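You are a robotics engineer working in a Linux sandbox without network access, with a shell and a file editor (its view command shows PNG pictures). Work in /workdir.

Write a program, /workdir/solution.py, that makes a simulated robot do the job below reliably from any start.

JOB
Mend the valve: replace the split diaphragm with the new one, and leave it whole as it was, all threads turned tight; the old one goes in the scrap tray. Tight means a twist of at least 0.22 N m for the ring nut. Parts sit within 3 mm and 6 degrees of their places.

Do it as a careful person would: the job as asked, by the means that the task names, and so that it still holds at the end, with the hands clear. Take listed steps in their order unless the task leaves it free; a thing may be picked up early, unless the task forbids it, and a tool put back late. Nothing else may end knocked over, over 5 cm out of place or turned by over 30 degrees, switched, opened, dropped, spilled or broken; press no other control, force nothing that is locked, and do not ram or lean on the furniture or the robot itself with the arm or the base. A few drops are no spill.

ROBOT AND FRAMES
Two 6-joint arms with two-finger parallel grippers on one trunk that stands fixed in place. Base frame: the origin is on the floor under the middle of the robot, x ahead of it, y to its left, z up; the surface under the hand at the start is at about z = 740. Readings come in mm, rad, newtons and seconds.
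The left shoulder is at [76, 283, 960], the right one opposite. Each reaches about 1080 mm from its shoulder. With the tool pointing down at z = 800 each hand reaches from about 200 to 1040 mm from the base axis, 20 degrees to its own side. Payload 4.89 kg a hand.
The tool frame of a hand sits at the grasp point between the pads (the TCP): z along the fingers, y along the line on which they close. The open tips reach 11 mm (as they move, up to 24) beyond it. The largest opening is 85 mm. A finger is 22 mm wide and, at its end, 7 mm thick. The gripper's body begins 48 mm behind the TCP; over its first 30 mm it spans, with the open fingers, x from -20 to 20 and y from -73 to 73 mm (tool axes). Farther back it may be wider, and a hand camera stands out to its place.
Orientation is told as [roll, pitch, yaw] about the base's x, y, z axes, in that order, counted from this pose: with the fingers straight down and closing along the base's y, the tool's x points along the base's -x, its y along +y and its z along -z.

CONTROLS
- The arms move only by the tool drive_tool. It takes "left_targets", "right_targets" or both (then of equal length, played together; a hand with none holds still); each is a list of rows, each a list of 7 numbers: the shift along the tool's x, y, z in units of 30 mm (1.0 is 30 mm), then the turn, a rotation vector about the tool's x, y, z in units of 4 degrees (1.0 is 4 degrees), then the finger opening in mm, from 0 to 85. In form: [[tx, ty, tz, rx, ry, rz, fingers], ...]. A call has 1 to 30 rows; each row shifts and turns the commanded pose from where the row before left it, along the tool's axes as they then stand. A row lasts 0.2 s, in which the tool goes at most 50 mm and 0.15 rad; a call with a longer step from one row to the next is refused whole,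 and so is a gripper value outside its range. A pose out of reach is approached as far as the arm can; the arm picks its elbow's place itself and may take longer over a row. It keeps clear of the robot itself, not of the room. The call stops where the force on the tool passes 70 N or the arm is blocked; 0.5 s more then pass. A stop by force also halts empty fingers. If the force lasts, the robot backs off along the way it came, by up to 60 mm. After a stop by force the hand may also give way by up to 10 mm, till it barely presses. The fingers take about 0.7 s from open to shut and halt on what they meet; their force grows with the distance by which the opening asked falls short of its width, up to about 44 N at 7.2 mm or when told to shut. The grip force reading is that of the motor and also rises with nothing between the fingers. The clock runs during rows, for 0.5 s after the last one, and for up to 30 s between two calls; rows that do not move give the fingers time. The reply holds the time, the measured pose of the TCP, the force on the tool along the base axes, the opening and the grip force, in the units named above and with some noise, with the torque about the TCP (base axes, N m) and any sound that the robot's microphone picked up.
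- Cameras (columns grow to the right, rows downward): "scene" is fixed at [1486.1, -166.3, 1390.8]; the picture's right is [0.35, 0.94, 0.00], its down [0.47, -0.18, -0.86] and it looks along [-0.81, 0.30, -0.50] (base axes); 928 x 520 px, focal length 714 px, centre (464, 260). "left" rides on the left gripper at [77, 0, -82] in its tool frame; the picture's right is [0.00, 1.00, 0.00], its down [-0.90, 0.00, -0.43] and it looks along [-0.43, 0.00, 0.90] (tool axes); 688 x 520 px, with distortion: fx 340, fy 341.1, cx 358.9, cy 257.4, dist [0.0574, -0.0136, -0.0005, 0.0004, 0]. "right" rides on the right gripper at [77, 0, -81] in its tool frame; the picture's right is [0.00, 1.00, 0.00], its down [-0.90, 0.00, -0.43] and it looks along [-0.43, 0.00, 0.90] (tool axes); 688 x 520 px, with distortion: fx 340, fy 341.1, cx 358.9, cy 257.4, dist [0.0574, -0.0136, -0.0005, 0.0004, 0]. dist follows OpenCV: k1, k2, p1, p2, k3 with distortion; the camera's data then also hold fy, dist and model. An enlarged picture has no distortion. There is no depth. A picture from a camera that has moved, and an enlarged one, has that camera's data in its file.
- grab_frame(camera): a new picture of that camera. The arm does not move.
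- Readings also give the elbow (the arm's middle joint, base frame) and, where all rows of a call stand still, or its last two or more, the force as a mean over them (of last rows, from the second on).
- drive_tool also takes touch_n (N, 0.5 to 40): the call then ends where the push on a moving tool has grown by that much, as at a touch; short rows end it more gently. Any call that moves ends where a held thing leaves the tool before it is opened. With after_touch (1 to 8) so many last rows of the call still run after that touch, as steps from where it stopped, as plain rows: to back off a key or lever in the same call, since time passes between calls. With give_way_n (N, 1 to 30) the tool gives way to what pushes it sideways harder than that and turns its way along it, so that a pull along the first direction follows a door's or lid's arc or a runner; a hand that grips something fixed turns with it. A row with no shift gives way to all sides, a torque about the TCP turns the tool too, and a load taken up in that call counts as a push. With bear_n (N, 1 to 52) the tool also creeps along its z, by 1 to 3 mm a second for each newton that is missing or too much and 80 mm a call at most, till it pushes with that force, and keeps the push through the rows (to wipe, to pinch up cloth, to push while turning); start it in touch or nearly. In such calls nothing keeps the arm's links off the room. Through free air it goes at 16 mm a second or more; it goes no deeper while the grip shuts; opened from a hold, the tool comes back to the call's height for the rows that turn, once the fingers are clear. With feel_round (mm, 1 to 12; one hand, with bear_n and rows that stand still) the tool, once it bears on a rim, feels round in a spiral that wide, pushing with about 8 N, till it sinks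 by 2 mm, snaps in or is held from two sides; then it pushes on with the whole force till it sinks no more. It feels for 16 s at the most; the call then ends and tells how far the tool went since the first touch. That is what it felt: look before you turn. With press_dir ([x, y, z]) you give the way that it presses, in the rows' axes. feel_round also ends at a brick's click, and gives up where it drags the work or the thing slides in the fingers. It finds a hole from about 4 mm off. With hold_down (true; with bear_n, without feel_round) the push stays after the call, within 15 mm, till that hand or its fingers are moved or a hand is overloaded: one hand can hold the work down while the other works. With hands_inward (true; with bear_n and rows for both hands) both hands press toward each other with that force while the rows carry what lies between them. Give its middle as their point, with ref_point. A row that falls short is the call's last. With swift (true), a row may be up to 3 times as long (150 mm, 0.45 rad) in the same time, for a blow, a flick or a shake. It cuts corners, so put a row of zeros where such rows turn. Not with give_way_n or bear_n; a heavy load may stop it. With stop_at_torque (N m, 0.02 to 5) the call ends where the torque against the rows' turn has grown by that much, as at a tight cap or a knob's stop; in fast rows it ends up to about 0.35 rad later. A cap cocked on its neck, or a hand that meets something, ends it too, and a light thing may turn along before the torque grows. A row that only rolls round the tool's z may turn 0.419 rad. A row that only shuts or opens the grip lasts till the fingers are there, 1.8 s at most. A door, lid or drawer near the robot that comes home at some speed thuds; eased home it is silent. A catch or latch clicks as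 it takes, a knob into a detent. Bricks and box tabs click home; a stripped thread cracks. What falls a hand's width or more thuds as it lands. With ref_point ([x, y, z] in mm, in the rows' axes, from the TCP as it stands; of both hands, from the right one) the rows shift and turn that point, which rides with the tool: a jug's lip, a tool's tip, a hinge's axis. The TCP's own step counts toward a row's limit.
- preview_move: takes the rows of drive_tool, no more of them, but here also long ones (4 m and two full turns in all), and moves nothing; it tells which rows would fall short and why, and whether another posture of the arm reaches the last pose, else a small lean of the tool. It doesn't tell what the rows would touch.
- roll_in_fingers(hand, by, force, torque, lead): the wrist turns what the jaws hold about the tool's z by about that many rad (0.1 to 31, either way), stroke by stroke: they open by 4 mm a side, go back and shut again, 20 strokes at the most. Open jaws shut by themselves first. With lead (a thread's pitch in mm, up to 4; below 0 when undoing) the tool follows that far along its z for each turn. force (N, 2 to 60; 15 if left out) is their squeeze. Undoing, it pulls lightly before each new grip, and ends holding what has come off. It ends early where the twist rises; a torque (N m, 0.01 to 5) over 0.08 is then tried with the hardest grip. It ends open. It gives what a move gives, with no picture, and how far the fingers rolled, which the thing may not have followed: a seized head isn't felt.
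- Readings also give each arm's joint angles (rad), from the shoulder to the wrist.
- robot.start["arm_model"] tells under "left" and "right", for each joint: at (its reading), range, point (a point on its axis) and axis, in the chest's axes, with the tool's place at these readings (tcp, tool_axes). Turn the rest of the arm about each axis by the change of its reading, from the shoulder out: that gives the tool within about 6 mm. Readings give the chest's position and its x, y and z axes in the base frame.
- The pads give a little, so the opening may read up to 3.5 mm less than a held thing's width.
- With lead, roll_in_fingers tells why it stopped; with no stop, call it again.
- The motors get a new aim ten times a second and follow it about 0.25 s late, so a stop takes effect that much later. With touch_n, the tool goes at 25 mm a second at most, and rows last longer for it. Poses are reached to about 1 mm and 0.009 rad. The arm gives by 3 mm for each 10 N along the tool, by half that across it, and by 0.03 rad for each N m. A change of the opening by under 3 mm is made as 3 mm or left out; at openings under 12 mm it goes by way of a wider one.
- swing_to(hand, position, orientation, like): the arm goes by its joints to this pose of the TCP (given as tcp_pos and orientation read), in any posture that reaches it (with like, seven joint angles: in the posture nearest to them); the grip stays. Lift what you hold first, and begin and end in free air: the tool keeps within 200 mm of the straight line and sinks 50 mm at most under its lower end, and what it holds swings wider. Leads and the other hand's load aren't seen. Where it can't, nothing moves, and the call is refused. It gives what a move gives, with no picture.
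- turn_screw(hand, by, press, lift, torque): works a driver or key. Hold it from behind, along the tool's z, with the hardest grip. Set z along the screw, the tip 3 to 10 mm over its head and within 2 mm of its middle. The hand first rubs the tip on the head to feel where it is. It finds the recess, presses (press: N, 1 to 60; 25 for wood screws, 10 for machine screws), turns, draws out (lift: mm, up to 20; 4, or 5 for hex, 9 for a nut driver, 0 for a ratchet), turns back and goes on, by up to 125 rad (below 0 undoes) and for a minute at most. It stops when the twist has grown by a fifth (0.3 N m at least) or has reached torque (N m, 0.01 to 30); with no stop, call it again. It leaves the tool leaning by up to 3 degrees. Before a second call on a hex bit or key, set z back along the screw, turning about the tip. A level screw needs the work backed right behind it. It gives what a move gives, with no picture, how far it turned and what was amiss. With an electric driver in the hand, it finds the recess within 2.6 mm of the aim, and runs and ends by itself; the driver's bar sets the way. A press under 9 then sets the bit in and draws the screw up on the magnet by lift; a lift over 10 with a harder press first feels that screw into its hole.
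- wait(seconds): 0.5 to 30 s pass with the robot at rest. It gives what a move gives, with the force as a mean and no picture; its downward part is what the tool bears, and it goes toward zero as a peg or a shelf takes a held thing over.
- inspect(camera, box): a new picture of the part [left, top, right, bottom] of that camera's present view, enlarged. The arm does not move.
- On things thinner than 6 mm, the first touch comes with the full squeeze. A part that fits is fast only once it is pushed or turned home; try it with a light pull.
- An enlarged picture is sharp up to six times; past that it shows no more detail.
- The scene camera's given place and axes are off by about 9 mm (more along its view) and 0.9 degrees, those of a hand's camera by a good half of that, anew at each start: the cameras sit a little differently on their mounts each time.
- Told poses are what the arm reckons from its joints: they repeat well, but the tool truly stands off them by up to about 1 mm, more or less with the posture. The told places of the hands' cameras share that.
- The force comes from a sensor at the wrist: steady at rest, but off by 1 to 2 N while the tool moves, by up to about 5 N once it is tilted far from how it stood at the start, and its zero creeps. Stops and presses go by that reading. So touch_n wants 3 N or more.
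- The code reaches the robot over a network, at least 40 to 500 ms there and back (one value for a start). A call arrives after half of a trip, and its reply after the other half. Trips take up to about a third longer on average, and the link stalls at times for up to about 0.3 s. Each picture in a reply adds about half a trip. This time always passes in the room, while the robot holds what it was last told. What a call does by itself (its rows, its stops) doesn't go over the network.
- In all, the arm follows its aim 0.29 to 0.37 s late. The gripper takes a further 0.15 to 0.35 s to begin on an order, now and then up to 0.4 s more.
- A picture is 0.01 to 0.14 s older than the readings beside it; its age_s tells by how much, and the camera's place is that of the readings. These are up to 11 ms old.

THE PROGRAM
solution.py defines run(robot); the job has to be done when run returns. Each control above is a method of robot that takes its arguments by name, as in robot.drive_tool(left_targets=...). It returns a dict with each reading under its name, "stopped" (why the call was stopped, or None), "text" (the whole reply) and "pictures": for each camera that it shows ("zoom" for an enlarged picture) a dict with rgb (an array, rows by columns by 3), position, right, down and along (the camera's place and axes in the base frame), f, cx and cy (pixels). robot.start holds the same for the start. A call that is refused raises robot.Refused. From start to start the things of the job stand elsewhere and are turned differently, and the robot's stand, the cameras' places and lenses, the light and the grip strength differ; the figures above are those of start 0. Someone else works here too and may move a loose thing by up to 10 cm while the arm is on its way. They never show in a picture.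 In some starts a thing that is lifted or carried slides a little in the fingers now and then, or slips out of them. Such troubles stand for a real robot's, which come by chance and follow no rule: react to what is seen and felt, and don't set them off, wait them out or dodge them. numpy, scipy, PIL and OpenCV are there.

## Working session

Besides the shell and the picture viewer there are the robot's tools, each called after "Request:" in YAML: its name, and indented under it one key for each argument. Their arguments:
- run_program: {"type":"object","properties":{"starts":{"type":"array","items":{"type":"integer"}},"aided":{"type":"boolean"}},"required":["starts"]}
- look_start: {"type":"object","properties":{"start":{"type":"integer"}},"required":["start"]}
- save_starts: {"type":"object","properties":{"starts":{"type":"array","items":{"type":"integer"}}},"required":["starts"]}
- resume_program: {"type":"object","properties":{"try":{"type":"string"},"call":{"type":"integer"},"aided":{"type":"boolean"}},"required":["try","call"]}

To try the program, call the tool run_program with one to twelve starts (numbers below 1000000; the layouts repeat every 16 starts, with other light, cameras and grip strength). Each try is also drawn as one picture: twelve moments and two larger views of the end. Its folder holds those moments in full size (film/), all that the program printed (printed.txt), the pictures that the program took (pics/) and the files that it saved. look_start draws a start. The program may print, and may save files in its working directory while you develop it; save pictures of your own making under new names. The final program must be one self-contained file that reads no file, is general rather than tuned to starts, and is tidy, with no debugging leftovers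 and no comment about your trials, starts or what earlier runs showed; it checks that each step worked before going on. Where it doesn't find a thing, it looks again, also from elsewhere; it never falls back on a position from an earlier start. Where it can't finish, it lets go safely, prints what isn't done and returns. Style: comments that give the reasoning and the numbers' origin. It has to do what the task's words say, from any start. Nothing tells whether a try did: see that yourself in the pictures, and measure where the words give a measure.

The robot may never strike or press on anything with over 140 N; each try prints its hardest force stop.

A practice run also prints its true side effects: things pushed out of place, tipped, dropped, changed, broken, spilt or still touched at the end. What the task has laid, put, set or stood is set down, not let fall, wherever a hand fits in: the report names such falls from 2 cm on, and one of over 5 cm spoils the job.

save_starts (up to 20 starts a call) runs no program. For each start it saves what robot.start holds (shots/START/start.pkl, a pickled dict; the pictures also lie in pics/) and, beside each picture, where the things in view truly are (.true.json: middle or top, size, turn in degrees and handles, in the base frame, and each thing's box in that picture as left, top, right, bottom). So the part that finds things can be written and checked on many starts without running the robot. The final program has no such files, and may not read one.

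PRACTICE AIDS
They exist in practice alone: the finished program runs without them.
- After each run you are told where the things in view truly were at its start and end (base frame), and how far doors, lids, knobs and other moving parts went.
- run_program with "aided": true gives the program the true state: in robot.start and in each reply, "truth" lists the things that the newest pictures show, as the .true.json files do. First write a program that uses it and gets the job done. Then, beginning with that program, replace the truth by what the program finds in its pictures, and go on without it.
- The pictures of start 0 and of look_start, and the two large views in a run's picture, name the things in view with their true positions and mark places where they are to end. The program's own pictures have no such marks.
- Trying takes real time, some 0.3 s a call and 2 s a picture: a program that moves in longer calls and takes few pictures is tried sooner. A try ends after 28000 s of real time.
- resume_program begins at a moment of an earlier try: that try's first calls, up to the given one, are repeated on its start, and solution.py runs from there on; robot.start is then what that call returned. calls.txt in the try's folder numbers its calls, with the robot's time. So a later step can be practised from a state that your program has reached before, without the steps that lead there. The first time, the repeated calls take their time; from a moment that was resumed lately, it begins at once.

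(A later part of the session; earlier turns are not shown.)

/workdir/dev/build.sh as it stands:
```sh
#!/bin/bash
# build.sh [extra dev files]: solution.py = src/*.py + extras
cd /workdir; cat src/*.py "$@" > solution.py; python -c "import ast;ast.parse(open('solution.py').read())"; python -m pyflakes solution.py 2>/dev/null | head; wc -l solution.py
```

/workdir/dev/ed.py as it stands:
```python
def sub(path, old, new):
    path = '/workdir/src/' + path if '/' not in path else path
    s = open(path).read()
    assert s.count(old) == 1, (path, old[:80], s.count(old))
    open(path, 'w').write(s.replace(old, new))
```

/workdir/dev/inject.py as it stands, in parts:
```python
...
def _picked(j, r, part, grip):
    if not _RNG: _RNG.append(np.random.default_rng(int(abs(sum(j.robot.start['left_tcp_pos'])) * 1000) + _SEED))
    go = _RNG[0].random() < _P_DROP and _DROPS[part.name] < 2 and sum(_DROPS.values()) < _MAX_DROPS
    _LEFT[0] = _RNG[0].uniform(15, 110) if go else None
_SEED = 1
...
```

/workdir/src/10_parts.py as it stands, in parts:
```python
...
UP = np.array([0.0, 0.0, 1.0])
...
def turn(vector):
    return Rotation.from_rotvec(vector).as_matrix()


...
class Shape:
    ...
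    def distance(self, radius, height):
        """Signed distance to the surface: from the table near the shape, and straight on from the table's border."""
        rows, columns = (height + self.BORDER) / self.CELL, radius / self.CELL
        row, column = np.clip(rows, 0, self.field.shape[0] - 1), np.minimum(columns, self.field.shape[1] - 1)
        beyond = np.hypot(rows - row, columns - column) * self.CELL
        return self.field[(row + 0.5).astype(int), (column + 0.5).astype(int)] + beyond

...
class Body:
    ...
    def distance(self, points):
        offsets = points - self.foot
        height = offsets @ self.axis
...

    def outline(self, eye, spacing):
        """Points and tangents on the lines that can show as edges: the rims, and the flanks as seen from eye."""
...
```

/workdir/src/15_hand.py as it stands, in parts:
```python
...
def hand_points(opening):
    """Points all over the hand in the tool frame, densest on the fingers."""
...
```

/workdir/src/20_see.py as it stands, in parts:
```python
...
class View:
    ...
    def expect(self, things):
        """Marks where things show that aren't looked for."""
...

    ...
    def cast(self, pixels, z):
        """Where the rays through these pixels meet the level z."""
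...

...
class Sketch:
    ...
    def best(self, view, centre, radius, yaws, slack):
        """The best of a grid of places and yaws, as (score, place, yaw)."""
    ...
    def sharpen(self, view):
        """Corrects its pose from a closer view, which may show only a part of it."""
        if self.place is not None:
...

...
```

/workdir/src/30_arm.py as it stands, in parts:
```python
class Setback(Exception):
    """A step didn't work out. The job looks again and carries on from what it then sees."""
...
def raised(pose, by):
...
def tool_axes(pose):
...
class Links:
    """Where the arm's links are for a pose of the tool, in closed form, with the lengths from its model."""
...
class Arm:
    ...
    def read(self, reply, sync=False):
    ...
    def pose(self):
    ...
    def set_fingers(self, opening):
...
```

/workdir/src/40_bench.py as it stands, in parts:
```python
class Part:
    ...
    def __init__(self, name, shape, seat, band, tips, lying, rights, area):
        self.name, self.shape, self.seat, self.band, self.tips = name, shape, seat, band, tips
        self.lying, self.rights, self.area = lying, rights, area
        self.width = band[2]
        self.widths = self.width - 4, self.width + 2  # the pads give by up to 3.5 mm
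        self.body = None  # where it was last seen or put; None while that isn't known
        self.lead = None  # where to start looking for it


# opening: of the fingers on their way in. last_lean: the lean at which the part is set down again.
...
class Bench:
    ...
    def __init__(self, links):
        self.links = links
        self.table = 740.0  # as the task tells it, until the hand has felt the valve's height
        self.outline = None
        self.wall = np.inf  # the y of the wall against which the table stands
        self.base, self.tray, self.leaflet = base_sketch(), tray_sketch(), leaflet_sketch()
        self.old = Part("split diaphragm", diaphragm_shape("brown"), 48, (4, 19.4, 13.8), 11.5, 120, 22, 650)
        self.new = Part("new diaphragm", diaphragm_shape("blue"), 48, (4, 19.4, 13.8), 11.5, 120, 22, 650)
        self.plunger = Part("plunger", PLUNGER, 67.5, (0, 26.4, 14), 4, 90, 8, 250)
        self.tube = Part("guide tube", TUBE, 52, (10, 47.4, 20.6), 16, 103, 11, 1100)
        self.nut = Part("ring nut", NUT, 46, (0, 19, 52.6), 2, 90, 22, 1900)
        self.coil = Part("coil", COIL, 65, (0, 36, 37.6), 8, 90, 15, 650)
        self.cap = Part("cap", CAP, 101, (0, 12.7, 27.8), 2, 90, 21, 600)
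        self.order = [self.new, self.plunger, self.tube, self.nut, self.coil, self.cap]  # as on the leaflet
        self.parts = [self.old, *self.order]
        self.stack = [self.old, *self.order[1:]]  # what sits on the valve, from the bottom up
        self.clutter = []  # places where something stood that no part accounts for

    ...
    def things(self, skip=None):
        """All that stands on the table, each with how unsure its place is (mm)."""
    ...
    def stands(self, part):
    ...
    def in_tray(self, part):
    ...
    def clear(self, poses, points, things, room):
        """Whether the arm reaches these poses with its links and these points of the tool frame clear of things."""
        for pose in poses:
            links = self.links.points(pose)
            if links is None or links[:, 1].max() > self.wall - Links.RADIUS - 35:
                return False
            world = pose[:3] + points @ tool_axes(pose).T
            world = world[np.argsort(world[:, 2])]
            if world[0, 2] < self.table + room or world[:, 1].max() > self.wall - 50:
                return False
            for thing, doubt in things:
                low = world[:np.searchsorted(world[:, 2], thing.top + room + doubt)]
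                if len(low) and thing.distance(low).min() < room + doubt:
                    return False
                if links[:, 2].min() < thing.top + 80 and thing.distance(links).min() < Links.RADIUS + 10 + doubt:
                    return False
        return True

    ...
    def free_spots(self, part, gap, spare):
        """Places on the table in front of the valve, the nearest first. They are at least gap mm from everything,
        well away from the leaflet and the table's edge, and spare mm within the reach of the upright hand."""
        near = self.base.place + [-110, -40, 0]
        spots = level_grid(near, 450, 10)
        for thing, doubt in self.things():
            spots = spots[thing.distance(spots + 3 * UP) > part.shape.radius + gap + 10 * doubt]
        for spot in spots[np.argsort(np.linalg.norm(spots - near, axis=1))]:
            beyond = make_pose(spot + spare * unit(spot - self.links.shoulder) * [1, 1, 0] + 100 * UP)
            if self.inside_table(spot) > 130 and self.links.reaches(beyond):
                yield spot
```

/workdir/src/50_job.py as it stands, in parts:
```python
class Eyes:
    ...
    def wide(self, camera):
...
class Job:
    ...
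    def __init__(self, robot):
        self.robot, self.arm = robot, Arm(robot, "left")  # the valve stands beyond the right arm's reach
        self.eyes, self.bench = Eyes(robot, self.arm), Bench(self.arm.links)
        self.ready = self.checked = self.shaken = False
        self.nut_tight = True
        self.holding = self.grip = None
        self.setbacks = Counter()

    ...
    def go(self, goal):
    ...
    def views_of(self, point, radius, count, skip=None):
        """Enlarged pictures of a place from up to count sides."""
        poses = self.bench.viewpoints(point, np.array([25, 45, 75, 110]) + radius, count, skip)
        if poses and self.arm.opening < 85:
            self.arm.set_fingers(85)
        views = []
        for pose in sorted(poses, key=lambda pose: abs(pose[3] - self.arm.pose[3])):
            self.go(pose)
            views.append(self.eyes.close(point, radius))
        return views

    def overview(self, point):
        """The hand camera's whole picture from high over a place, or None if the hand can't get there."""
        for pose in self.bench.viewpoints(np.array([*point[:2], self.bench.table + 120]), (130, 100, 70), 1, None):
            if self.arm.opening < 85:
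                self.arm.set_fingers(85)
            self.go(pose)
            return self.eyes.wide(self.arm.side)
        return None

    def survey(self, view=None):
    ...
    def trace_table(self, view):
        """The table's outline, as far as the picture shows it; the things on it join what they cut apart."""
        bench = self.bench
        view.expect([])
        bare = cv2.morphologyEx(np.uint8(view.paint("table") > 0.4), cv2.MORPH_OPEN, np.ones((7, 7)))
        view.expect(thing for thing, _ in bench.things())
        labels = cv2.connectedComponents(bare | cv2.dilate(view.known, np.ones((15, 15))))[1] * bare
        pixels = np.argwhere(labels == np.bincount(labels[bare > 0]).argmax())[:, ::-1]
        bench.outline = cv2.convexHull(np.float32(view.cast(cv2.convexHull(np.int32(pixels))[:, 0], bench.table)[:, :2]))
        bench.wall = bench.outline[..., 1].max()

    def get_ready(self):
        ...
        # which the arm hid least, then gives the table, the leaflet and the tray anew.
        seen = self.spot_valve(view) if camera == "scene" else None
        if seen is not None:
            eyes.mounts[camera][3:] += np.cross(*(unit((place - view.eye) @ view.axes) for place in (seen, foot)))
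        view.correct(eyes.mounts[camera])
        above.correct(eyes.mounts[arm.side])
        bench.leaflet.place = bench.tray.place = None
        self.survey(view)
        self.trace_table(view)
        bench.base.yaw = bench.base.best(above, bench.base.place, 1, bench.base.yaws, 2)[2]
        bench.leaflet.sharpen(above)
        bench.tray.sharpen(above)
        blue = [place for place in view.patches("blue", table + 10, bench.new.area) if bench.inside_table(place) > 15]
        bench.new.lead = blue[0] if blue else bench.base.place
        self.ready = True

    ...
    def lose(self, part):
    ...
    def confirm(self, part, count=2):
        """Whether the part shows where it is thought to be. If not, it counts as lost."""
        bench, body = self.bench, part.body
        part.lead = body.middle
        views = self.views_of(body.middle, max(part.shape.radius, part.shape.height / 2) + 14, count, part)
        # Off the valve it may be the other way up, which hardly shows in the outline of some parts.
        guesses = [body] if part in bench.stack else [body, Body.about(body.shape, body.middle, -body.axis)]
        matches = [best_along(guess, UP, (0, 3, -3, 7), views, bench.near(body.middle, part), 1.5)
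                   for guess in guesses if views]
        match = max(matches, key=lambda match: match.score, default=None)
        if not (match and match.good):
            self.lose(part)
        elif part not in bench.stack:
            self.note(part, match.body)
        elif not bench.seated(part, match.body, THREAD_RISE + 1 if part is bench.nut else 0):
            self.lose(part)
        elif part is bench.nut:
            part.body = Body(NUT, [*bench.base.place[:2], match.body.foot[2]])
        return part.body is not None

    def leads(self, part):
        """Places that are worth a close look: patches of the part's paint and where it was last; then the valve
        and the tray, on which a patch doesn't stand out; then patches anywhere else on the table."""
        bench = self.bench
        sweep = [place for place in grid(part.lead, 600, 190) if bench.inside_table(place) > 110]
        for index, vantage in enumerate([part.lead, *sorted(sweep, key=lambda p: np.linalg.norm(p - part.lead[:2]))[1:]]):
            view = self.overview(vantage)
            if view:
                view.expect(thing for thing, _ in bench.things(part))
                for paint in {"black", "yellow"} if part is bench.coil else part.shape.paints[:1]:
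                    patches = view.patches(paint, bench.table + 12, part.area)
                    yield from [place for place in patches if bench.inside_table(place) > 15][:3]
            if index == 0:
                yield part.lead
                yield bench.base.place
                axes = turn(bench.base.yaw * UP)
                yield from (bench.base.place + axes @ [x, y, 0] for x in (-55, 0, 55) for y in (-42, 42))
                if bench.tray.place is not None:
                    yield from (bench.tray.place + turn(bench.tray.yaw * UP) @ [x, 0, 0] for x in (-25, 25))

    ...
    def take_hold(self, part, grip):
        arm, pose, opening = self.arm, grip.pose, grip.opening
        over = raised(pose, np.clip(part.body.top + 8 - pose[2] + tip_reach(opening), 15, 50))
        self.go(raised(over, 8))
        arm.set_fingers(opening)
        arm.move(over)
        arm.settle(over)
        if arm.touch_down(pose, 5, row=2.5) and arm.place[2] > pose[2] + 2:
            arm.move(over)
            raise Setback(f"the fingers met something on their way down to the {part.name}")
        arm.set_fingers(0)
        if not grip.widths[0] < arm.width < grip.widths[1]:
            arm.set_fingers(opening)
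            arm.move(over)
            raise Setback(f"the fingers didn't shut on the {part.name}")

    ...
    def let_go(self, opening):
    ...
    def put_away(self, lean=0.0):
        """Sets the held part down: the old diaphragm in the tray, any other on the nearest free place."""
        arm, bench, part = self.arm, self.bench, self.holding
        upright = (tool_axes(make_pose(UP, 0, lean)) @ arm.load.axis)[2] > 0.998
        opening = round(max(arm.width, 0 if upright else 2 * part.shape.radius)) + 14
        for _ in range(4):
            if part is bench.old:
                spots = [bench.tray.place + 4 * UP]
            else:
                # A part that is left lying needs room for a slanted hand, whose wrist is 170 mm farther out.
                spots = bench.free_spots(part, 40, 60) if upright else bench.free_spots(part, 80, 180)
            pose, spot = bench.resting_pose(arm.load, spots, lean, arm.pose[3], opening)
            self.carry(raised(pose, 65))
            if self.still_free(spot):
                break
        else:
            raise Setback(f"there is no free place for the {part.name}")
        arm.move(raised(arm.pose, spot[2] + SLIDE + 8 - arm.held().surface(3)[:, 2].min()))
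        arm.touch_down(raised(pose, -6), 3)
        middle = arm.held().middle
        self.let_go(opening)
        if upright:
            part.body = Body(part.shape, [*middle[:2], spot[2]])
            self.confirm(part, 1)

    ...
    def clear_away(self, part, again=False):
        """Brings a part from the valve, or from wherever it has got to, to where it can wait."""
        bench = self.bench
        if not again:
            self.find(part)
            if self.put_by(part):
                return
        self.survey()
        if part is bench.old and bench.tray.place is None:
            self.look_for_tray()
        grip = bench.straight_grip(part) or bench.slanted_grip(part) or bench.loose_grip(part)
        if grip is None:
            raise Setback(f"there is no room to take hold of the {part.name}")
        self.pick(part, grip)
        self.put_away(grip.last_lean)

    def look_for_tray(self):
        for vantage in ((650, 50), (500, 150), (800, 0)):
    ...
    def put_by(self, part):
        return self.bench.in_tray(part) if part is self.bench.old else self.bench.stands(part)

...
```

```bash
cd /workdir && python - <<'E'
exec(open('/workdir/dev/ed.py').read())
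J='src/50_job.py'; B='src/40_bench.py'
sub(J,'''            self.go(pose)
            return self.eyes.wide(self.arm.side)
        return None
''','''            self.go(pose)
            view = self.eyes.wide(self.arm.side)
            if self.ready:
                self.take_in(view)
            return view
        return None

    def take_in(self, view):
        """The hand's camera sees the larger things better than the scene camera does, and other parts of the table."""
        self.bench.leaflet.sharpen(view)
        self.bench.tray.sharpen(view)
        self.trace_table(view)
''')
sub(J,'''        """The table's outline, as far as the picture shows it; the things on it join what they cut apart."""''',
'''        """Adds what the picture shows of the table to its outline; the things on it join what they cut apart."""''')
sub(J,'''        bench.outline = cv2.convexHull(np.float32(view.cast(cv2.convexHull(np.int32(pixels))[:, 0], bench.table)[:, :2]))
        bench.wall = bench.outline[..., 1].max()
''','''        corners = view.cast(cv2.convexHull(np.int32(pixels)), bench.table)[..., :2]
        bench.outline = cv2.convexHull(np.float32(np.vstack([corners, bench.outline])))
''')
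sub(J,'''        self.trace_table(view)
        bench.base.yaw = bench.base.best(above, bench.base.place, 1, bench.base.yaws, 2)[2]
        bench.leaflet.sharpen(above)
        bench.tray.sharpen(above)
''','''        self.trace_table(view)
        bench.wall = bench.outline[..., 1].max()
        bench.base.yaw = bench.base.best(above, bench.base.place, 1, bench.base.yaws, 2)[2]
        self.take_in(above)
''')
sub(B,"self.outline = None\n","self.outline = np.zeros((0, 1, 2))\n")
sub(J,'''                view.expect(thing for thing, _ in bench.things(part))
                for paint''','''                for paint''')
sub(J,'''        self.go(raised(over, 8))
        arm.set_fingers(opening)
''','''        wide_open = hand_points(round(arm.opening or arm.width)), self.bench.things(), 2
        self.go(raised(over, next((up for up in (8, 30, 60) if self.bench.clear([raised(over, up)], *wide_open)), 90)))
        arm.set_fingers(opening)
''')
sub(B,'''                if links[:, 2].min() < thing.top + 80 and thing.distance(links).min() < Links.RADIUS + 10 + doubt:''',
'''                if links[:, 2].min() < thing.top + 100 and thing.distance(links).min() < girth + doubt:''')
sub(B,'''            world = pose[:3] + points @ tool_axes(pose).T
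''','''            girth = Links.RADIUS + 10 + 20 * abs(pose[4])  # a leaning wrist turns the corners of its housings outward
            world = pose[:3] + points @ tool_axes(pose).T
''')
sub(B,'''        """Places on the table in front of the valve, the nearest first. They are at least gap mm from everything,
        well away from the leaflet and the table's edge, and spare mm within the reach of the upright hand."""
        near = self.base.place + [-110, -40, 0]
''','''        """Places on the table beside the valve, the nearest first: across its pipes a part is soonest over level
        ground, where it wouldn't roll far if it fell. They are at least gap mm from everything, well away from the
        leaflet and the table's edge, and spare mm within the reach of the upright hand."""
        near = self.base.place + turn(self.base.yaw * UP) @ [-40, -120, 0]
''')
sub(J,"bench.free_spots(part, 40, 60) if upright","bench.free_spots(part, 40, 100) if upright")
sub(J,'''        self.ready = self.checked = self.shaken = False''','''        self.ready = self.checked = self.shaken = False
        self.scrapped = False  # whether the old diaphragm was set down in the tray, and didn't just fall in''')
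sub(J,'''        self.let_go(opening)
        if upright:''','''        self.let_go(opening)
        self.scrapped |= part is bench.old
        if upright:''')
sub(J,'''        self.lose(part)
        self.holding, self.grip, arm.load = part, grip, load
''','''        self.lose(part)
        self.holding, self.grip, arm.load = part, grip, load
        self.scrapped &= part is not bench.old
''')
sub(J,'''        return self.bench.in_tray(part) if part is self.bench.old else self.bench.stands(part)''',
'''        return self.scrapped and self.bench.in_tray(part) if part is self.bench.old else self.bench.stands(part)''')
sub(J,'''        if grip is None:
            raise Setback(f"there is no room to take hold of the {part.name}")
''','''        if grip is None:
            if part is bench.old and bench.in_tray(part):
                self.scrapped = True  # no hand fits in, and it is where it belongs
                return
            raise Setback(f"there is no room to take hold of the {part.name}")
''')
E
grep -n "def leads" -A 22 src/50_job.py; cat dev/t_first.py
```

```text
247:    def leads(self, part):
248-        """Places that are worth a close look: patches of the part's paint and where it was last; then the valve
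249-        and the tray, on which a patch doesn't stand out; then patches anywhere else on the table."""
250-        bench = self.bench
251-        sweep = [place for place in grid(part.lead, 600, 190) if bench.inside_table(place) > 110]
252-        for index, vantage in enumerate([part.lead, *sorted(sweep, key=lambda p: np.linalg.norm(p - part.lead[:2]))[1:]]):
253-            view = self.overview(vantage)
254-            if view:
255-                for paint in {"black", "yellow"} if part is bench.coil else part.shape.paints[:1]:
256-                    patches = view.patches(paint, bench.table + 12, part.area)
257-                    yield from [place for place in patches if bench.inside_table(place) > 15][:3]
258-            if index == 0:
259-                yield part.lead
260-                yield bench.base.place
261-                axes = turn(bench.base.yaw * UP)
262-                yield from (bench.base.place + axes @ [x, y, 0] for x in (-55, 0, 55) for y in (-42, 42))
263-                if bench.tray.place is not None:
264-                    yield from (bench.tray.place + turn(bench.tray.yaw * UP) @ [x, 0, 0] for x in (-25, 25))
265-
266-    def examine(self, part, place):
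267-        """The part's best match within 36 mm of a place, whichever way up it is and whatever it rests on."""
268-        bench, size = self.bench, max(part.shape.radius, part.shape.height / 2)
269-        point = np.array([*place[:2], min(bench.relief(place, 5, part)(place[:2]), bench.table + 85) + 12])
exec(open('/workdir/dev/t_common.py').read())
import json,time
class Fake:
    def __init__(s,start): s.start=start
    def grab_frame(s,camera): return s.start
def truth(n):
    d={}
    for c in ('scene','left','right'):
        tr=json.load(open(f'shots/{n}/pics/000_{c}.true.json')); tr=tr if isinstance(tr,list) else tr.get('things',tr)
        d.update({t['name']:t for t in tr if 'centre' in t})
    return d
T={}
for n in list(range(16))+list(range(1000,1060)):
    for k,v in truth(n).items(): T.setdefault(n%16,{}).setdefault(k,v)
for n in map(int,sys.argv[1:]):
    s=pickle.load(open(f'shots/{n}/start.pkl','rb')); j=Job(Fake(s)); b=j.bench; tr={**T[n%16],**truth(n)}
    view=j.eyes.wide('scene'); j.eyes.learn_table('scene',view,np.array([700,80,740.]))
    foot=j.spot_valve(view)
    if foot is None: print(n,'NO VALVE'); continue
    true=np.array([*tr['retaining cap']['centre'][:2],786.]); b.set_valve(true,740)
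    j.eyes.mounts['scene'][3:] += np.cross(*(unit((place - view.eye) @ view.axes) for place in (foot, true))); view.correct(j.eyes.mounts['scene'])
    j.survey(view); j.trace_table(view)
    out=f"{n} valve err {np.linalg.norm(foot-true):.0f} wall {b.wall-true[1]-460:.0f} right {b.outline[...,1].min()-true[1]+390:.0f} xmin {b.outline[...,0].min():.0f} xmax {b.outline[...,0].max():.0f} in {b.inside_table(true):.0f}"
    for sk,name,back,per in ((b.leaflet,'leaflet',96,360),(b.tray,'scrap tray',0,180)):
        t=tr.get(name)
        if sk.place is None: out+=f' {name} NONE'
        elif t: out+=f" {name} {np.linalg.norm((sk.place+turn(sk.yaw*UP)@[0,back,0]-t['centre'])[:2]):.0f} y{(np.degrees(sk.yaw)-t['yaw']+per/2)%per-per/2:.0f}"
    view.expect(thing for thing,_ in b.things())
    blue=[p for p in view.patches('blue',750,b.new.area) if b.inside_table(p)>15]
    out+=f" blue {[round(np.linalg.norm((p-tr['new diaphragm']['centre'])[:2])) for p in blue[:3]]} table {view.table_colour}"
    print(out,flush=True)
```

```bash
cd /workdir && python - <<'E'
exec(open('/workdir/dev/ed.py').read())
J='src/50_job.py'; B='src/40_bench.py'
sub(J,'''            if view:
                for paint''','''            if view:
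                view.expect(thing for thing, _ in bench.things())
                for paint''')
sub(J,'''
        self.scrapped = False  # whether the old diaphragm was set down in the tray, and didn't just fall in''','')
sub(J,'''        self.scrapped |= part is bench.old
''','')
sub(J,'''        self.holding, self.grip, arm.load = part, grip, load
        self.scrapped &= part is not bench.old
''','''        self.holding, self.grip, arm.load, part.set_down = part, grip, load, False
''')
sub(J,'''        part.lead = body.middle
        arm.set_fingers(opening)''','''        part.lead, part.set_down = body.middle, True
        arm.set_fingers(opening)''')
sub(J,"return self.scrapped and self.bench.in_tray(part) if","return part.set_down and self.bench.in_tray(part) if")
sub(J,"self.scrapped = True  # no hand fits in, and it is where it belongs","part.set_down = True  # it fell where it belongs, and no hand fits in")
sub(B,'''        self.lead = None  # where to start looking for it
''','''        self.lead = None  # where to start looking for it
        self.set_down = True  # False from when it is lifted till the hand lets it go, and so after a fall
''')
sub('dev/t_first.py',"j.trace_table(view)\n","j.trace_table(view); b.wall=b.outline[...,1].max()\n")
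E
sed -i 's/^_SEED = .*/_SEED = 2/' dev/inject.py; dev/build.sh dev/hooks.py dev/inject.py; python dev/t_first.py 1001 1002
```

```text
1749 solution.py
1001 valve err 20 wall 4 right 4 xmin 203 xmax 1192 in 306 leaflet 3 y0 scrap tray 16 y1 blue [16] table [108. 131. 154.]
1002 valve err 23 wall -10 right 5 xmin 256 xmax 1219 in 118 leaflet 3 y-2 scrap tray 7 y-0 blue [10] table [110. 128. 147.]
```

```bash
cd /workdir && sed -i 's/uniform(15, 110)/uniform(45, 200)/; s/^_P_DROP, _MAX_DROPS = .*/_P_DROP, _MAX_DROPS = 0.6, 7/' dev/inject.py && dev/build.sh dev/hooks.py dev/inject.py
```

```text
1749 solution.py
```

Request:
run_program:
  starts: [0,2,4,5,7,8,10,13]
  aided: true

```text
start 0: the program ran to its end; ended at 4651 s after 1749 calls; force stops 0; side effects: none; picture: runs/023_start0/film.png
truly, at the start (base frame, mm): new diaphragm middle [781.0, 290.0, 754.0], turned -101.0 degrees; solenoid coil middle [900.0, 130.0, 823.0], turned 0.0 degrees; ring nut middle [900.0, 130.0, 795.0], turned 0.0 degrees; retaining cap middle [900.0, 130.0, 848.0], turned 0.0 degrees; scrap tray top [675.0, -6.0, 744.0], turned 141.0 degrees; scrap tray middle [675.0, -6.0, 751.0], turned 141.0 degrees
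truly, at the end (base frame, mm): new diaphragm middle [560.0, -110.0, 749.0], turned -52.0 degrees; plunger middle [790.0, 201.0, 754.0], turned 0.0 degrees; guide tube middle [850.0, 241.0, 769.0], turned 0.0 degrees; solenoid coil middle [657.0, 137.0, 758.0], turned -170.0 degrees; ring nut middle [760.0, 131.0, 750.0], turned 150.0 degrees; retaining cap middle [780.0, 51.0, 747.0], turned 0.0 degrees; split diaphragm middle [675.0, -4.0, 757.0], turned 0.0 degrees; scrap tray top [675.0, -6.0, 744.0], turned 141.0 degrees; scrap tray middle [675.0, -6.0, 751.0], turned 141.0 degrees
Setback: the cap slipped out of the fingers.
Setback: the coil slipped out of the fingers.
Setback: the new diaphragm slipped out of the fingers.
Setback: the new diaphragm slipped out of the fingers.
Not done: the new diaphragm isn't on the valve; the plunger isn't on the valve; the guide tube isn't on the valve; the ring nut isn't on the valve; the coil isn't on the valve; the cap isn't on the valve; the ring nut isn't tight.

start 2: the program ran to its end; ended at 2129 s after 810 calls; force stops 0; side effects: none; picture: runs/023_start2/film.png
truly, at the start (base frame, mm): new diaphragm middle [788.0, 167.0, 754.0], turned -152.0 degrees; solenoid coil middle [900.0, 130.0, 823.0], turned 0.0 degrees; ring nut middle [900.0, 130.0, 795.0], turned 0.0 degrees; retaining cap middle [900.0, 130.0, 848.0], turned 0.0 degrees; scrap tray top [689.0, 69.0, 744.0], turned 24.0 degrees; scrap tray middle [689.0, 69.0, 751.0], turned 24.0 degrees; leaflet middle [905.0, 321.0, 873.0], turned 5.0 degrees
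truly, at the end (base frame, mm): solenoid coil middle [900.0, 131.0, 823.0], turned -164.0 degrees; ring nut middle [900.0, 130.0, 795.0], turned -25.0 degrees; retaining cap middle [900.0, 130.0, 848.0], turned 1.0 degrees; split diaphragm middle [686.0, 75.0, 757.0], turned -4.0 degrees; scrap tray top [687.0, 75.0, 744.0], turned 19.0 degrees; scrap tray middle [687.0, 75.0, 751.0], turned 19.0 degrees; leaflet middle [905.0, 321.0, 873.0], turned 5.0 degrees
Setback: the ring nut slipped out of the fingers.
Setback: the ring nut slipped out of the fingers.
Setback: the new diaphragm slipped out of the fingers.
Setback: the new diaphragm slipped out of the fingers.
Setback: the plunger slipped out of the fingers.
Setback: the plunger slipped out of the fingers.
Setback: the coil slipped out of the fingers.
The valve is mended.

start 4: the program ran to its end; ended at 5175 s after 2061 calls; force stops 0; side effects: none; picture: runs/023_start4/film.png
truly, at the start (base frame, mm): new diaphragm middle [988.0, 112.0, 754.0], turned -112.0 degrees; solenoid coil middle [850.0, 180.0, 823.0], turned 0.0 degrees; ring nut middle [850.0, 180.0, 795.0], turned 0.0 degrees; retaining cap middle [850.0, 180.0, 848.0], turned 0.0 degrees; scrap tray top [743.0, 61.0, 744.0], turned -105.0 degrees; leaflet middle [808.0, 430.0, 873.0], turned 13.0 degrees; scrap tray middle [743.0, 61.0, 751.0], turned -105.0 degrees
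truly, at the end (base frame, mm): guide tube middle [850.0, 180.0, 821.0], turned -5.0 degrees; solenoid coil middle [719.0, 199.0, 758.0], turned -15.0 degrees; ring nut middle [850.0, 180.0, 795.0], turned 111.0 degrees; retaining cap middle [710.0, -59.0, 747.0], turned 0.0 degrees; split diaphragm middle [743.0, 63.0, 757.0], turned 0.0 degrees; scrap tray top [743.0, 61.0, 744.0], turned -105.0 degrees; scrap tray middle [743.0, 61.0, 751.0], turned -105.0 degrees; leaflet middle [808.0, 430.0, 873.0], turned 13.0 degrees
Setback: the guide tube slipped out of the fingers.
Setback: the guide tube slipped out of the fingers.
Setback: the new diaphragm slipped out of the fingers.
Setback: the new diaphragm slipped out of the fingers.
Setback: the ring nut slipped out of the fingers.
Setback: the ring nut slipped out of the fingers.
Not done: the coil isn't on the valve; the cap isn't on the valve.

start 5: the program ran to its end; ended at 1783 s after 621 calls; force stops 0; side effects: none; picture: runs/023_start5/film.png
truly, at the start (base frame, mm): new diaphragm middle [787.0, 41.0, 754.0], turned -38.0 degrees; solenoid coil middle [900.0, 130.0, 823.0], turned 0.0 degrees; ring nut middle [900.0, 130.0, 795.0], turned 0.0 degrees; retaining cap middle [900.0, 130.0, 848.0], turned 0.0 degrees; scrap tray top [646.0, 101.0, 744.0], turned 106.0 degrees; scrap tray middle [646.0, 101.0, 751.0], turned 106.0 degrees; leaflet middle [916.0, 437.0, 873.0], turned 5.0 degrees
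truly, at the end (base frame, mm): guide tube middle [900.0, 130.0, 821.0], turned -23.0 degrees; solenoid coil middle [900.0, 131.0, 823.0], turned -1.0 degrees; ring nut middle [900.0, 130.0, 795.0], turned 140.0 degrees; retaining cap middle [900.0, 130.0, 848.0], turned 135.0 degrees; split diaphragm middle [646.0, 100.0, 753.0], turned 28.0 degrees; scrap tray top [646.0, 101.0, 744.0], turned 106.0 degrees; scrap tray middle [646.0, 101.0, 751.0], turned 106.0 degrees
Setback: the cap slipped out of the fingers.
Setback: the guide tube slipped out of the fingers.
Setback: the guide tube slipped out of the fingers.
Setback: the plunger slipped out of the fingers.
Setback: the plunger slipped out of the fingers.
Setback: the split diaphragm slipped out of the fingers.
Setback: the split diaphragm slipped out of the fingers.
The valve is mended.

start 7: the program ran to its end; ended at 2140 s after 751 calls; force stops 0; side effects: none; picture: runs/023_start7/film.png
truly, at the start (base frame, mm): new diaphragm middle [736.0, 102.0, 754.0], turned 10.0 degrees; solenoid coil middle [850.0, 130.0, 823.0], turned 0.0 degrees; ring nut middle [850.0, 130.0, 795.0], turned 0.0 degrees; retaining cap middle [850.0, 130.0, 848.0], turned 0.0 degrees; scrap tray top [605.0, -26.0, 744.0], turned 9.0 degrees; scrap tray middle [605.0, -26.0, 751.0], turned 9.0 degrees
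truly, at the end (base frame, mm): guide tube middle [851.0, 130.0, 821.0], turned 75.0 degrees; solenoid coil middle [850.0, 130.0, 823.0], turned -2.0 degrees; ring nut middle [850.0, 130.0, 795.0], turned 113.0 degrees; retaining cap middle [851.0, 130.0, 848.0], turned 6.0 degrees; split diaphragm middle [604.0, -26.0, 757.0], turned 0.0 degrees; scrap tray top [605.0, -26.0, 744.0], turned 9.0 degrees; scrap tray middle [605.0, -26.0, 751.0], turned 9.0 degrees; leaflet middle [846.0, 347.0, 873.0], turned 12.0 degrees
Setback: the cap slipped out of the fingers.
Setback: the guide tube slipped out of the fingers.
Setback: the guide tube slipped out of the fingers.
Setback: the new diaphragm slipped out of the fingers.
Setback: the coil slipped out of the fingers.
Setback: the cap slipped out of the fingers.
The valve is mended.

start 8: the program ran to its end; ended at 2497 s after 919 calls; force stops 0; side effects: none; picture: runs/023_start8/film.png
truly, at the start (base frame, mm): new diaphragm middle [750.0, 50.0, 754.0], turned 28.0 degrees; solenoid coil middle [850.0, 130.0, 823.0], turned 0.0 degrees; ring nut middle [850.0, 130.0, 795.0], turned 0.0 degrees; retaining cap middle [850.0, 130.0, 848.0], turned 0.0 degrees; scrap tray top [573.0, -41.0, 744.0], turned 27.0 degrees; leaflet middle [881.0, 328.0, 873.0], turned 7.0 degrees; scrap tray middle [573.0, -41.0, 751.0], turned 27.0 degrees
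truly, at the end (base frame, mm): new diaphragm middle [850.0, 129.0, 801.0], turned 18.0 degrees; plunger middle [850.0, 129.0, 822.0], turned 97.0 degrees; guide tube middle [850.0, 129.0, 821.0], turned -1.0 degrees; solenoid coil middle [850.0, 130.0, 823.0], turned -13.0 degrees; ring nut middle [850.0, 130.0, 795.0], turned 150.0 degrees; retaining cap middle [850.0, 129.0, 848.0], turned 88.0 degrees; split diaphragm middle [574.0, -41.0, 753.0], turned 46.0 degrees; scrap tray top [573.0, -41.0, 744.0], turned 27.0 degrees; scrap tray middle [573.0, -41.0, 751.0], turned 27.0 degrees; leaflet middle [881.0, 328.0, 873.0], turned 7.0 degrees
Setback: the cap slipped out of the fingers.
Setback: the ring nut slipped out of the fingers.
Setback: the guide tube slipped out of the fingers.
Setback: the plunger slipped out of the fingers.
Setback: the split diaphragm slipped out of the fingers.
Setback: the new diaphragm slipped out of the fingers.
Setback: the plunger slipped out of the fingers.
Setback: the plunger slipped out of the fingers.
The valve is mended.

start 10: the program ran to its end; ended at 868 s after 290 calls; force stops 0; side effects: none; picture: runs/023_start10/film.png
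truly, at the start (base frame, mm): new diaphragm middle [741.0, 137.0, 754.0], turned 143.0 degrees; solenoid coil middle [900.0, 130.0, 823.0], turned 0.0 degrees; ring nut middle [900.0, 130.0, 795.0], turned 0.0 degrees; retaining cap middle [900.0, 130.0, 848.0], turned 0.0 degrees; scrap tray top [757.0, 22.0, 744.0], turned 16.0 degrees; leaflet middle [924.0, 341.0, 873.0], turned 12.0 degrees; scrap tray middle [757.0, 22.0, 751.0], turned 16.0 degrees
truly, at the end (base frame, mm): new diaphragm middle [743.0, 72.0, 754.0], turned -129.0 degrees; plunger middle [900.0, 130.0, 822.0], turned 0.0 degrees; guide tube middle [737.0, 115.0, 754.0], turned -158.0 degrees; solenoid coil middle [657.0, 116.0, 758.0], turned 101.0 degrees; ring nut middle [630.0, -20.0, 750.0], turned 119.0 degrees; retaining cap middle [680.0, -91.0, 747.0], turned 0.0 degrees; split diaphragm middle [900.0, 130.0, 801.0], turned 0.0 degrees; scrap tray top [758.0, 14.0, 744.0], turned 14.0 degrees; scrap tray middle [758.0, 14.0, 751.0], turned 14.0 degrees; leaflet middle [924.0, 341.0, 873.0], turned 12.0 degrees
Setback: the coil slipped out of the fingers.
Setback: the guide tube slipped out of the fingers.
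Setback: the fingers met something on their way down to the guide tube.
Setback: the fingers met something on their way down to the guide tube.
Setback: the fingers met something on their way down to the guide tube.
Setback: the fingers met something on their way down to the guide tube.
Not done: the new diaphragm isn't on the valve; the guide tube isn't on the valve; the ring nut isn't on the valve; the coil isn't on the valve; the cap isn't on the valve; the split diaphragm isn't in the scrap tray; the ring nut isn't tight.

start 13: the program ran to its end; ended at 2180 s after 633 calls; force stops 0; side effects: wv nut on the floor; picture: runs/023_start13/film.png
truly, at the start (base frame, mm): new diaphragm middle [935.0, 167.0, 754.0], turned 136.0 degrees; solenoid coil middle [900.0, 230.0, 823.0], turned 0.0 degrees; ring nut middle [900.0, 230.0, 795.0], turned 0.0 degrees; retaining cap middle [900.0, 230.0, 848.0], turned 0.0 degrees; scrap tray top [818.0, 64.0, 744.0], turned 157.0 degrees; leaflet middle [760.0, 403.0, 873.0], turned 5.0 degrees
truly, at the end (base frame, mm): new diaphragm middle [935.0, 167.0, 754.0], turned 136.0 degrees; guide tube middle [901.0, 230.0, 821.0], turned 0.0 degrees; solenoid coil middle [710.0, 129.0, 758.0], turned 0.0 degrees; retaining cap middle [770.0, 189.0, 747.0], turned 0.0 degrees; scrap tray top [818.0, 64.0, 744.0], turned 157.0 degrees; scrap tray middle [818.0, 64.0, 751.0], turned 157.0 degrees; leaflet middle [760.0, 403.0, 873.0], turned 5.0 degrees
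Setback: the ring nut slipped out of the fingers.
Setback: the ring nut slipped out of the fingers.
Setback: the ring nut is nowhere to be seen.
Setback: the hand has no free way there.
Setback: the ring nut is nowhere to be seen.
Setback: the ring nut is nowhere to be seen.
Setback: the ring nut is nowhere to be seen.
Not done: the new diaphragm isn't on the valve; the ring nut isn't on the valve; the coil isn't on the valve; the cap isn't on the valve; the split diaphragm isn't in the scrap tray; the ring nut isn't tight.
```

```bash
cd /workdir && python dev/drops.py 023; cd runs; for s in 0 4 10 13; do echo "=== $s"; head -3 023_start$s/log.txt | cut -c1-200; done; grep -E "^#|hold|let go|SETB|!!" 023_start0/log.txt | sed -n 40,85p | cut -c1-170
```

```text
cap              023_start5   clear_away inj  from [-58. -54. 163.]     went   21 to [-39. -62.   7.]     tilt 0
cap              023_start8   clear_away inj  from [-60. -75. 163.]     went   20 to [-44. -64.   6.]     tilt 0
cap              023_start7   fit        inj  from [-68. -91. 165.]     went    3 to [-67. -88.   6.]     tilt 0
cap              023_start7   clear_away inj  from [ -79. -110.  163.]  went   21 to [-67. -92.   6.]     tilt 0
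cap              023_start0   clear_away inj  from [-119.  -80.  121.]  went    2 to [-120.  -80.    6.]  tilt 0
coil             023_start0   clear_away inj  from [-44.  -0. 171.]     went  200 to [-243.    6.   17.]  tilt 180
coil             023_start10  clear_away inj  from [-107.   -4.  172.]  went  127 to [-234.  -14.   18.]  tilt 0
coil             023_start7   fit        inj  from [ -89. -111.  167.]  went   98 to [-125. -202.   18.]  tilt 0
coil             023_start2   fit        inj  from [-210. -220.  171.]  went   99 to [-249. -130.   19.]  tilt 90
guide tube       023_start4   clear_away inj  from [ -1.  -0. 166.]     went    2 to [ 0. -2. 81.]        tilt 0
guide tube       023_start4   clear_away inj  from [  0.  -1. 166.]     went    1 to [ 0. -2. 81.]        tilt 0
guide tube       023_start5   clear_away inj  from [-54. -85.  99.]     went  139 to [  81. -114.   29.]  tilt 0
guide tube       023_start10  clear_away inj  from [-106.  -21.  162.]  went   57 to [-163.  -14.   14.]  tilt 103
guide tube       023_start7   clear_away inj  from [-64. -87. 158.]     went  265 to [ -56. -352.   14.]  tilt 103
guide tube       023_start5   clear_away inj  from [-111. -110.  159.]  went  221 to [ 94. -29.  14.]     tilt 103
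guide tube       023_start8   clear_away inj  from [ -99. -136.  159.]  went   26 to [ -84. -116.   64.]  tilt 0
guide tube       023_start7   clear_away inj  from [-353.   72.   96.]  went   60 to [-300.   44.   14.]  tilt 103
new diaphragm    023_start7   fit        inj  from [  0.  -0. 122.]     went   20 to [-19.  -5.  72.]     tilt 0
new diaphragm    023_start4   fit        inj  from [  3. -14. 119.]     went   28 to [  9. -42.  20.]     tilt 0
new diaphragm    023_start4   fit        inj  from [-16. -38. 116.]     went   87 to [  23. -115.   14.]  tilt 0
new diaphragm    023_start0   fit        inj  from [-58.  22. 122.]     went   35 to [-54.  57.   8.]     tilt 120
new diaphragm    023_start0   fit        inj  from [-150.  129.   96.]  went   26 to [-130.  145.   13.]  tilt 0
new diaphragm    023_start8   fit        inj  from [-215.   -8.   57.]  went    6 to [-210.  -11.   13.]  tilt 0
new diaphragm    023_start2   fit        inj  from [-244.   10.  123.]  went    9 to [-252.   13.   14.]  tilt 0
new diaphragm    023_start2   fit        inj  from [-280.    4.  100.]  went   35 to [-245.    9.   14.]  tilt 0
plunger          023_start8   clear_away inj  from [-37. -51. 131.]     went   20 to [-25. -36.  19.]     tilt 0
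plunger          023_start5   clear_away inj  from [-53. -55. 131.]     went  242 to [ -15. -294.    7.]  tilt 90
plunger          023_start8   fit        inj  from [-65. -89. 128.]     went   14 to [-78. -96.   6.]     tilt 90
plunger          023_start2   fit        inj  from [-202.   14.  129.]  went   36 to [-237.   17.    7.]  tilt 90
plunger          023_start8   fit        REAL from [-272.  -10.   99.]  went   13 to [-285.  -12.    6.]  tilt 90
plunger          023_start5   clear_away inj  from [ -76. -270.   94.]  went   32 to [ -67. -300.   14.]  tilt 0
plunger          023_start2   fit        inj  from [-340.   40.   55.]  went   78 to [-418.   38.    7.]  tilt 90
ring nut         023_start13  clear_away inj  from [-34. -52. 163.]     went   54 to [-6. -6. 92.]        tilt 65
ring nut         023_start2   clear_away inj  from [-80. -52. 163.]     went  106 to [-127. -147.   10.]  tilt 180
ring nut         023_start8   clear_away inj  from [-98. -40. 157.]     went   62 to [-153.  -71.    9.]  tilt 0
ring nut         023_start13  clear_away inj  from [ -77. -110.  160.]  went 3414 to [3336.  -18. -730.]  tilt 180
ring nut         023_start4   fit        inj  from [-146.  -45.  160.]  went   29 to [-174.  -54.   10.]  tilt 0
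ring nut         023_start2   clear_away inj  from [-133. -146.  100.]  went    4 to [-129. -144.   10.]  tilt 180
ring nut         023_start4   fit        inj  from [-220.  -69.  134.]  went    0 to [-220.  -69.   10.]  tilt 0
split diaphragm  023_start5   clear_away inj  from [-143.  -16.  121.]  went   41 to [-103.  -12.   14.]  tilt 0
split diaphragm  023_start5   clear_away inj  from [-148.  -16.  104.]  went   54 to [-99. -39.   9.]     tilt 120
split diaphragm  023_start8   clear_away inj  from [-171. -104.  120.]  went   28 to [-174. -133.    8.]  tilt 120
=== 0
#1 t=3 cpu=0 g 
   valve [900.4 130.9 741. ] yaw 0.0  truth [900, 130, 848] t0 mount [-3.7 -2.4 -1.5] [ 0.1  0.3 -0.4] wall 601 
   leaflet [896.9 366.9 741. ] 1 [([879.0, 459.0, 873.0], 1.0)] tray [677.7  -5.  741. ] -39 [([675.0, -6.0, 751.0], 141.0)]
=== 4
#1 t=3 cpu=0 g 
   valve [849.9 181.  740.2] yaw 0.0  truth [850, 180, 848] t0 mount [-3.1 -3.4  1.2] [ 0.1 -0.6 -0.4] wall 631 
   leaflet [834.4 340.  740.2] 13 [([808.0, 430.0, 873.0], 13.0)] tray [743.7  63.2 740.2] 75 [([743.0, 61.0, 751.0], -105.0)]
=== 10
#1 t=3 cpu=0 g 
   valve [899.8 129.5 740.2] yaw 0.0  truth [900, 130, 848] t0 mount [ 3.7 -2.  -8. ] [-0.1  0.1  0.3] wall 601 
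   leaflet [942.8 244.  740.2] 10 [([924.0, 341.0, 873.0], 12.0)] tray [755.8  23.  740.2] 15 [([757.0, 22.0, 751.0], 16.0)]
=== 13
#1 t=3 cpu=0 g 
   valve [900.3 228.5 740.1] yaw 0.0  truth [900, 230, 848] t0 mount [ 1.7 -2.1  1.9] [-0.4 -0.2  0.2] wall 693 
   leaflet [767.8 306.  740.1] 6 [([760.0, 403.0, 873.0], 5.0)] tray [817.7  64.4 740.1] -22 [([818.0, 64.0, 751.0], 157.0)]
#391 t=1186 cpu=181 find new diaphragm
#407 t=1231 cpu=191 fit new diaphragm
   #421 hold yaw=-165 lean=0->0 LOOSE off=[-0.3 -1.2  2.6] w=21.3
   #428 let go [ 561.1 -109.2  749.8] t120 truth [561, -111, 749] t122 lean=-0
#430 t=1287 cpu=196 find new diaphragm
#446 t=1331 cpu=204 fit new diaphragm
   #460 hold yaw=-60 lean=0->0 LOOSE off=[-0.5  1.  -0.2] w=26.3
   #467 let go [ 560.7 -108.8  749.1] t120 truth [561, -110, 749] t120 lean=0
#469 t=1385 cpu=208 find new diaphragm
#484 t=1427 cpu=215 fit new diaphragm
   #495 hold yaw=-60 lean=0->0 LOOSE off=[-0.3 -0.1  0. ] w=26.3
   #502 let go [ 560.1 -108.8  749.2] t120 truth [560, -110, 749] t122 lean=0
#504 t=1475 cpu=218 find new diaphragm
#519 t=1518 cpu=225 fit new diaphragm
   #531 hold yaw=120 lean=0->0 LOOSE off=[-0.   0.   0.4] w=26.3
   #538 let go [ 560.9 -109.2  749.2] t120 truth [561, -110, 749] t122 lean=-0
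#540 t=1569 cpu=229 find new diaphragm
#556 t=1612 cpu=236 fit new diaphragm
   #571 hold yaw=120 lean=0->0 LOOSE off=[ 0.2 -0.3 -0.3] w=26.3
   #578 let go [ 560.8 -109.3  749.7] t120 truth [561, -111, 749] t121 lean=-0
#580 t=1670 cpu=240 find new diaphragm
#596 t=1715 cpu=247 fit new diaphragm
   #607 hold yaw=120 lean=0->0 LOOSE off=[ 0.  -0.2  0.1] w=26.3
   #614 let go [ 561.  -109.1  749.5] t120 truth [560, -110, 749] t120 lean=-0
#616 t=1765 cpu=252 find new diaphragm
#632 t=1807 cpu=258 fit new diaphragm
   #644 hold yaw=120 lean=0->0 LOOSE off=[0.4 0.3 0.1] w=26.3
   #651 let go [ 560.3 -109.6  749.6] t120 truth [560, -111, 749] t121 lean=-0
#653 t=1860 cpu=262 find new diaphragm
#669 t=1905 cpu=269 fit new diaphragm
   #683 hold yaw=120 lean=0->0 LOOSE off=[-0.   0.1 -0.3] w=26.9
   #690 let go [ 560.7 -109.1  749.5] t119 truth [560, -110, 749] t120 lean=0
#692 t=1960 cpu=273 find new diaphragm
#708 t=2002 cpu=279 fit new diaphragm
   #723 hold yaw=120 lean=0->0 LOOSE off=[-0.8  1.   0.2] w=26.3
   #730 let go [ 559.9 -109.   749.6] t120 truth [559, -110, 749] t121 lean=-0
#732 t=2061 cpu=283 find new diaphragm
#748 t=2104 cpu=290 fit new diaphragm
   #761 hold yaw=-150 lean=0->0 LOOSE off=[0.1 0.1 0.2] w=25.2
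   #768 let go [ 560.  -109.   749.4] t120 truth [560, -109, 750] t117 lean=0
#770 t=2156 cpu=294 find new diaphragm
#786 t=2202 cpu=301 fit new diaphragm
   #797 hold yaw=120 lean=0->0 LOOSE off=[ 0.6  0.  -0.3] w=26.3
   #804 let go [ 560.1 -109.7  749.3] t120 truth [560, -111, 749] t120 lean=-0
#806 t=2253 cpu=306 find new diaphragm
#822 t=2296 cpu=314 fit new diaphragm
```

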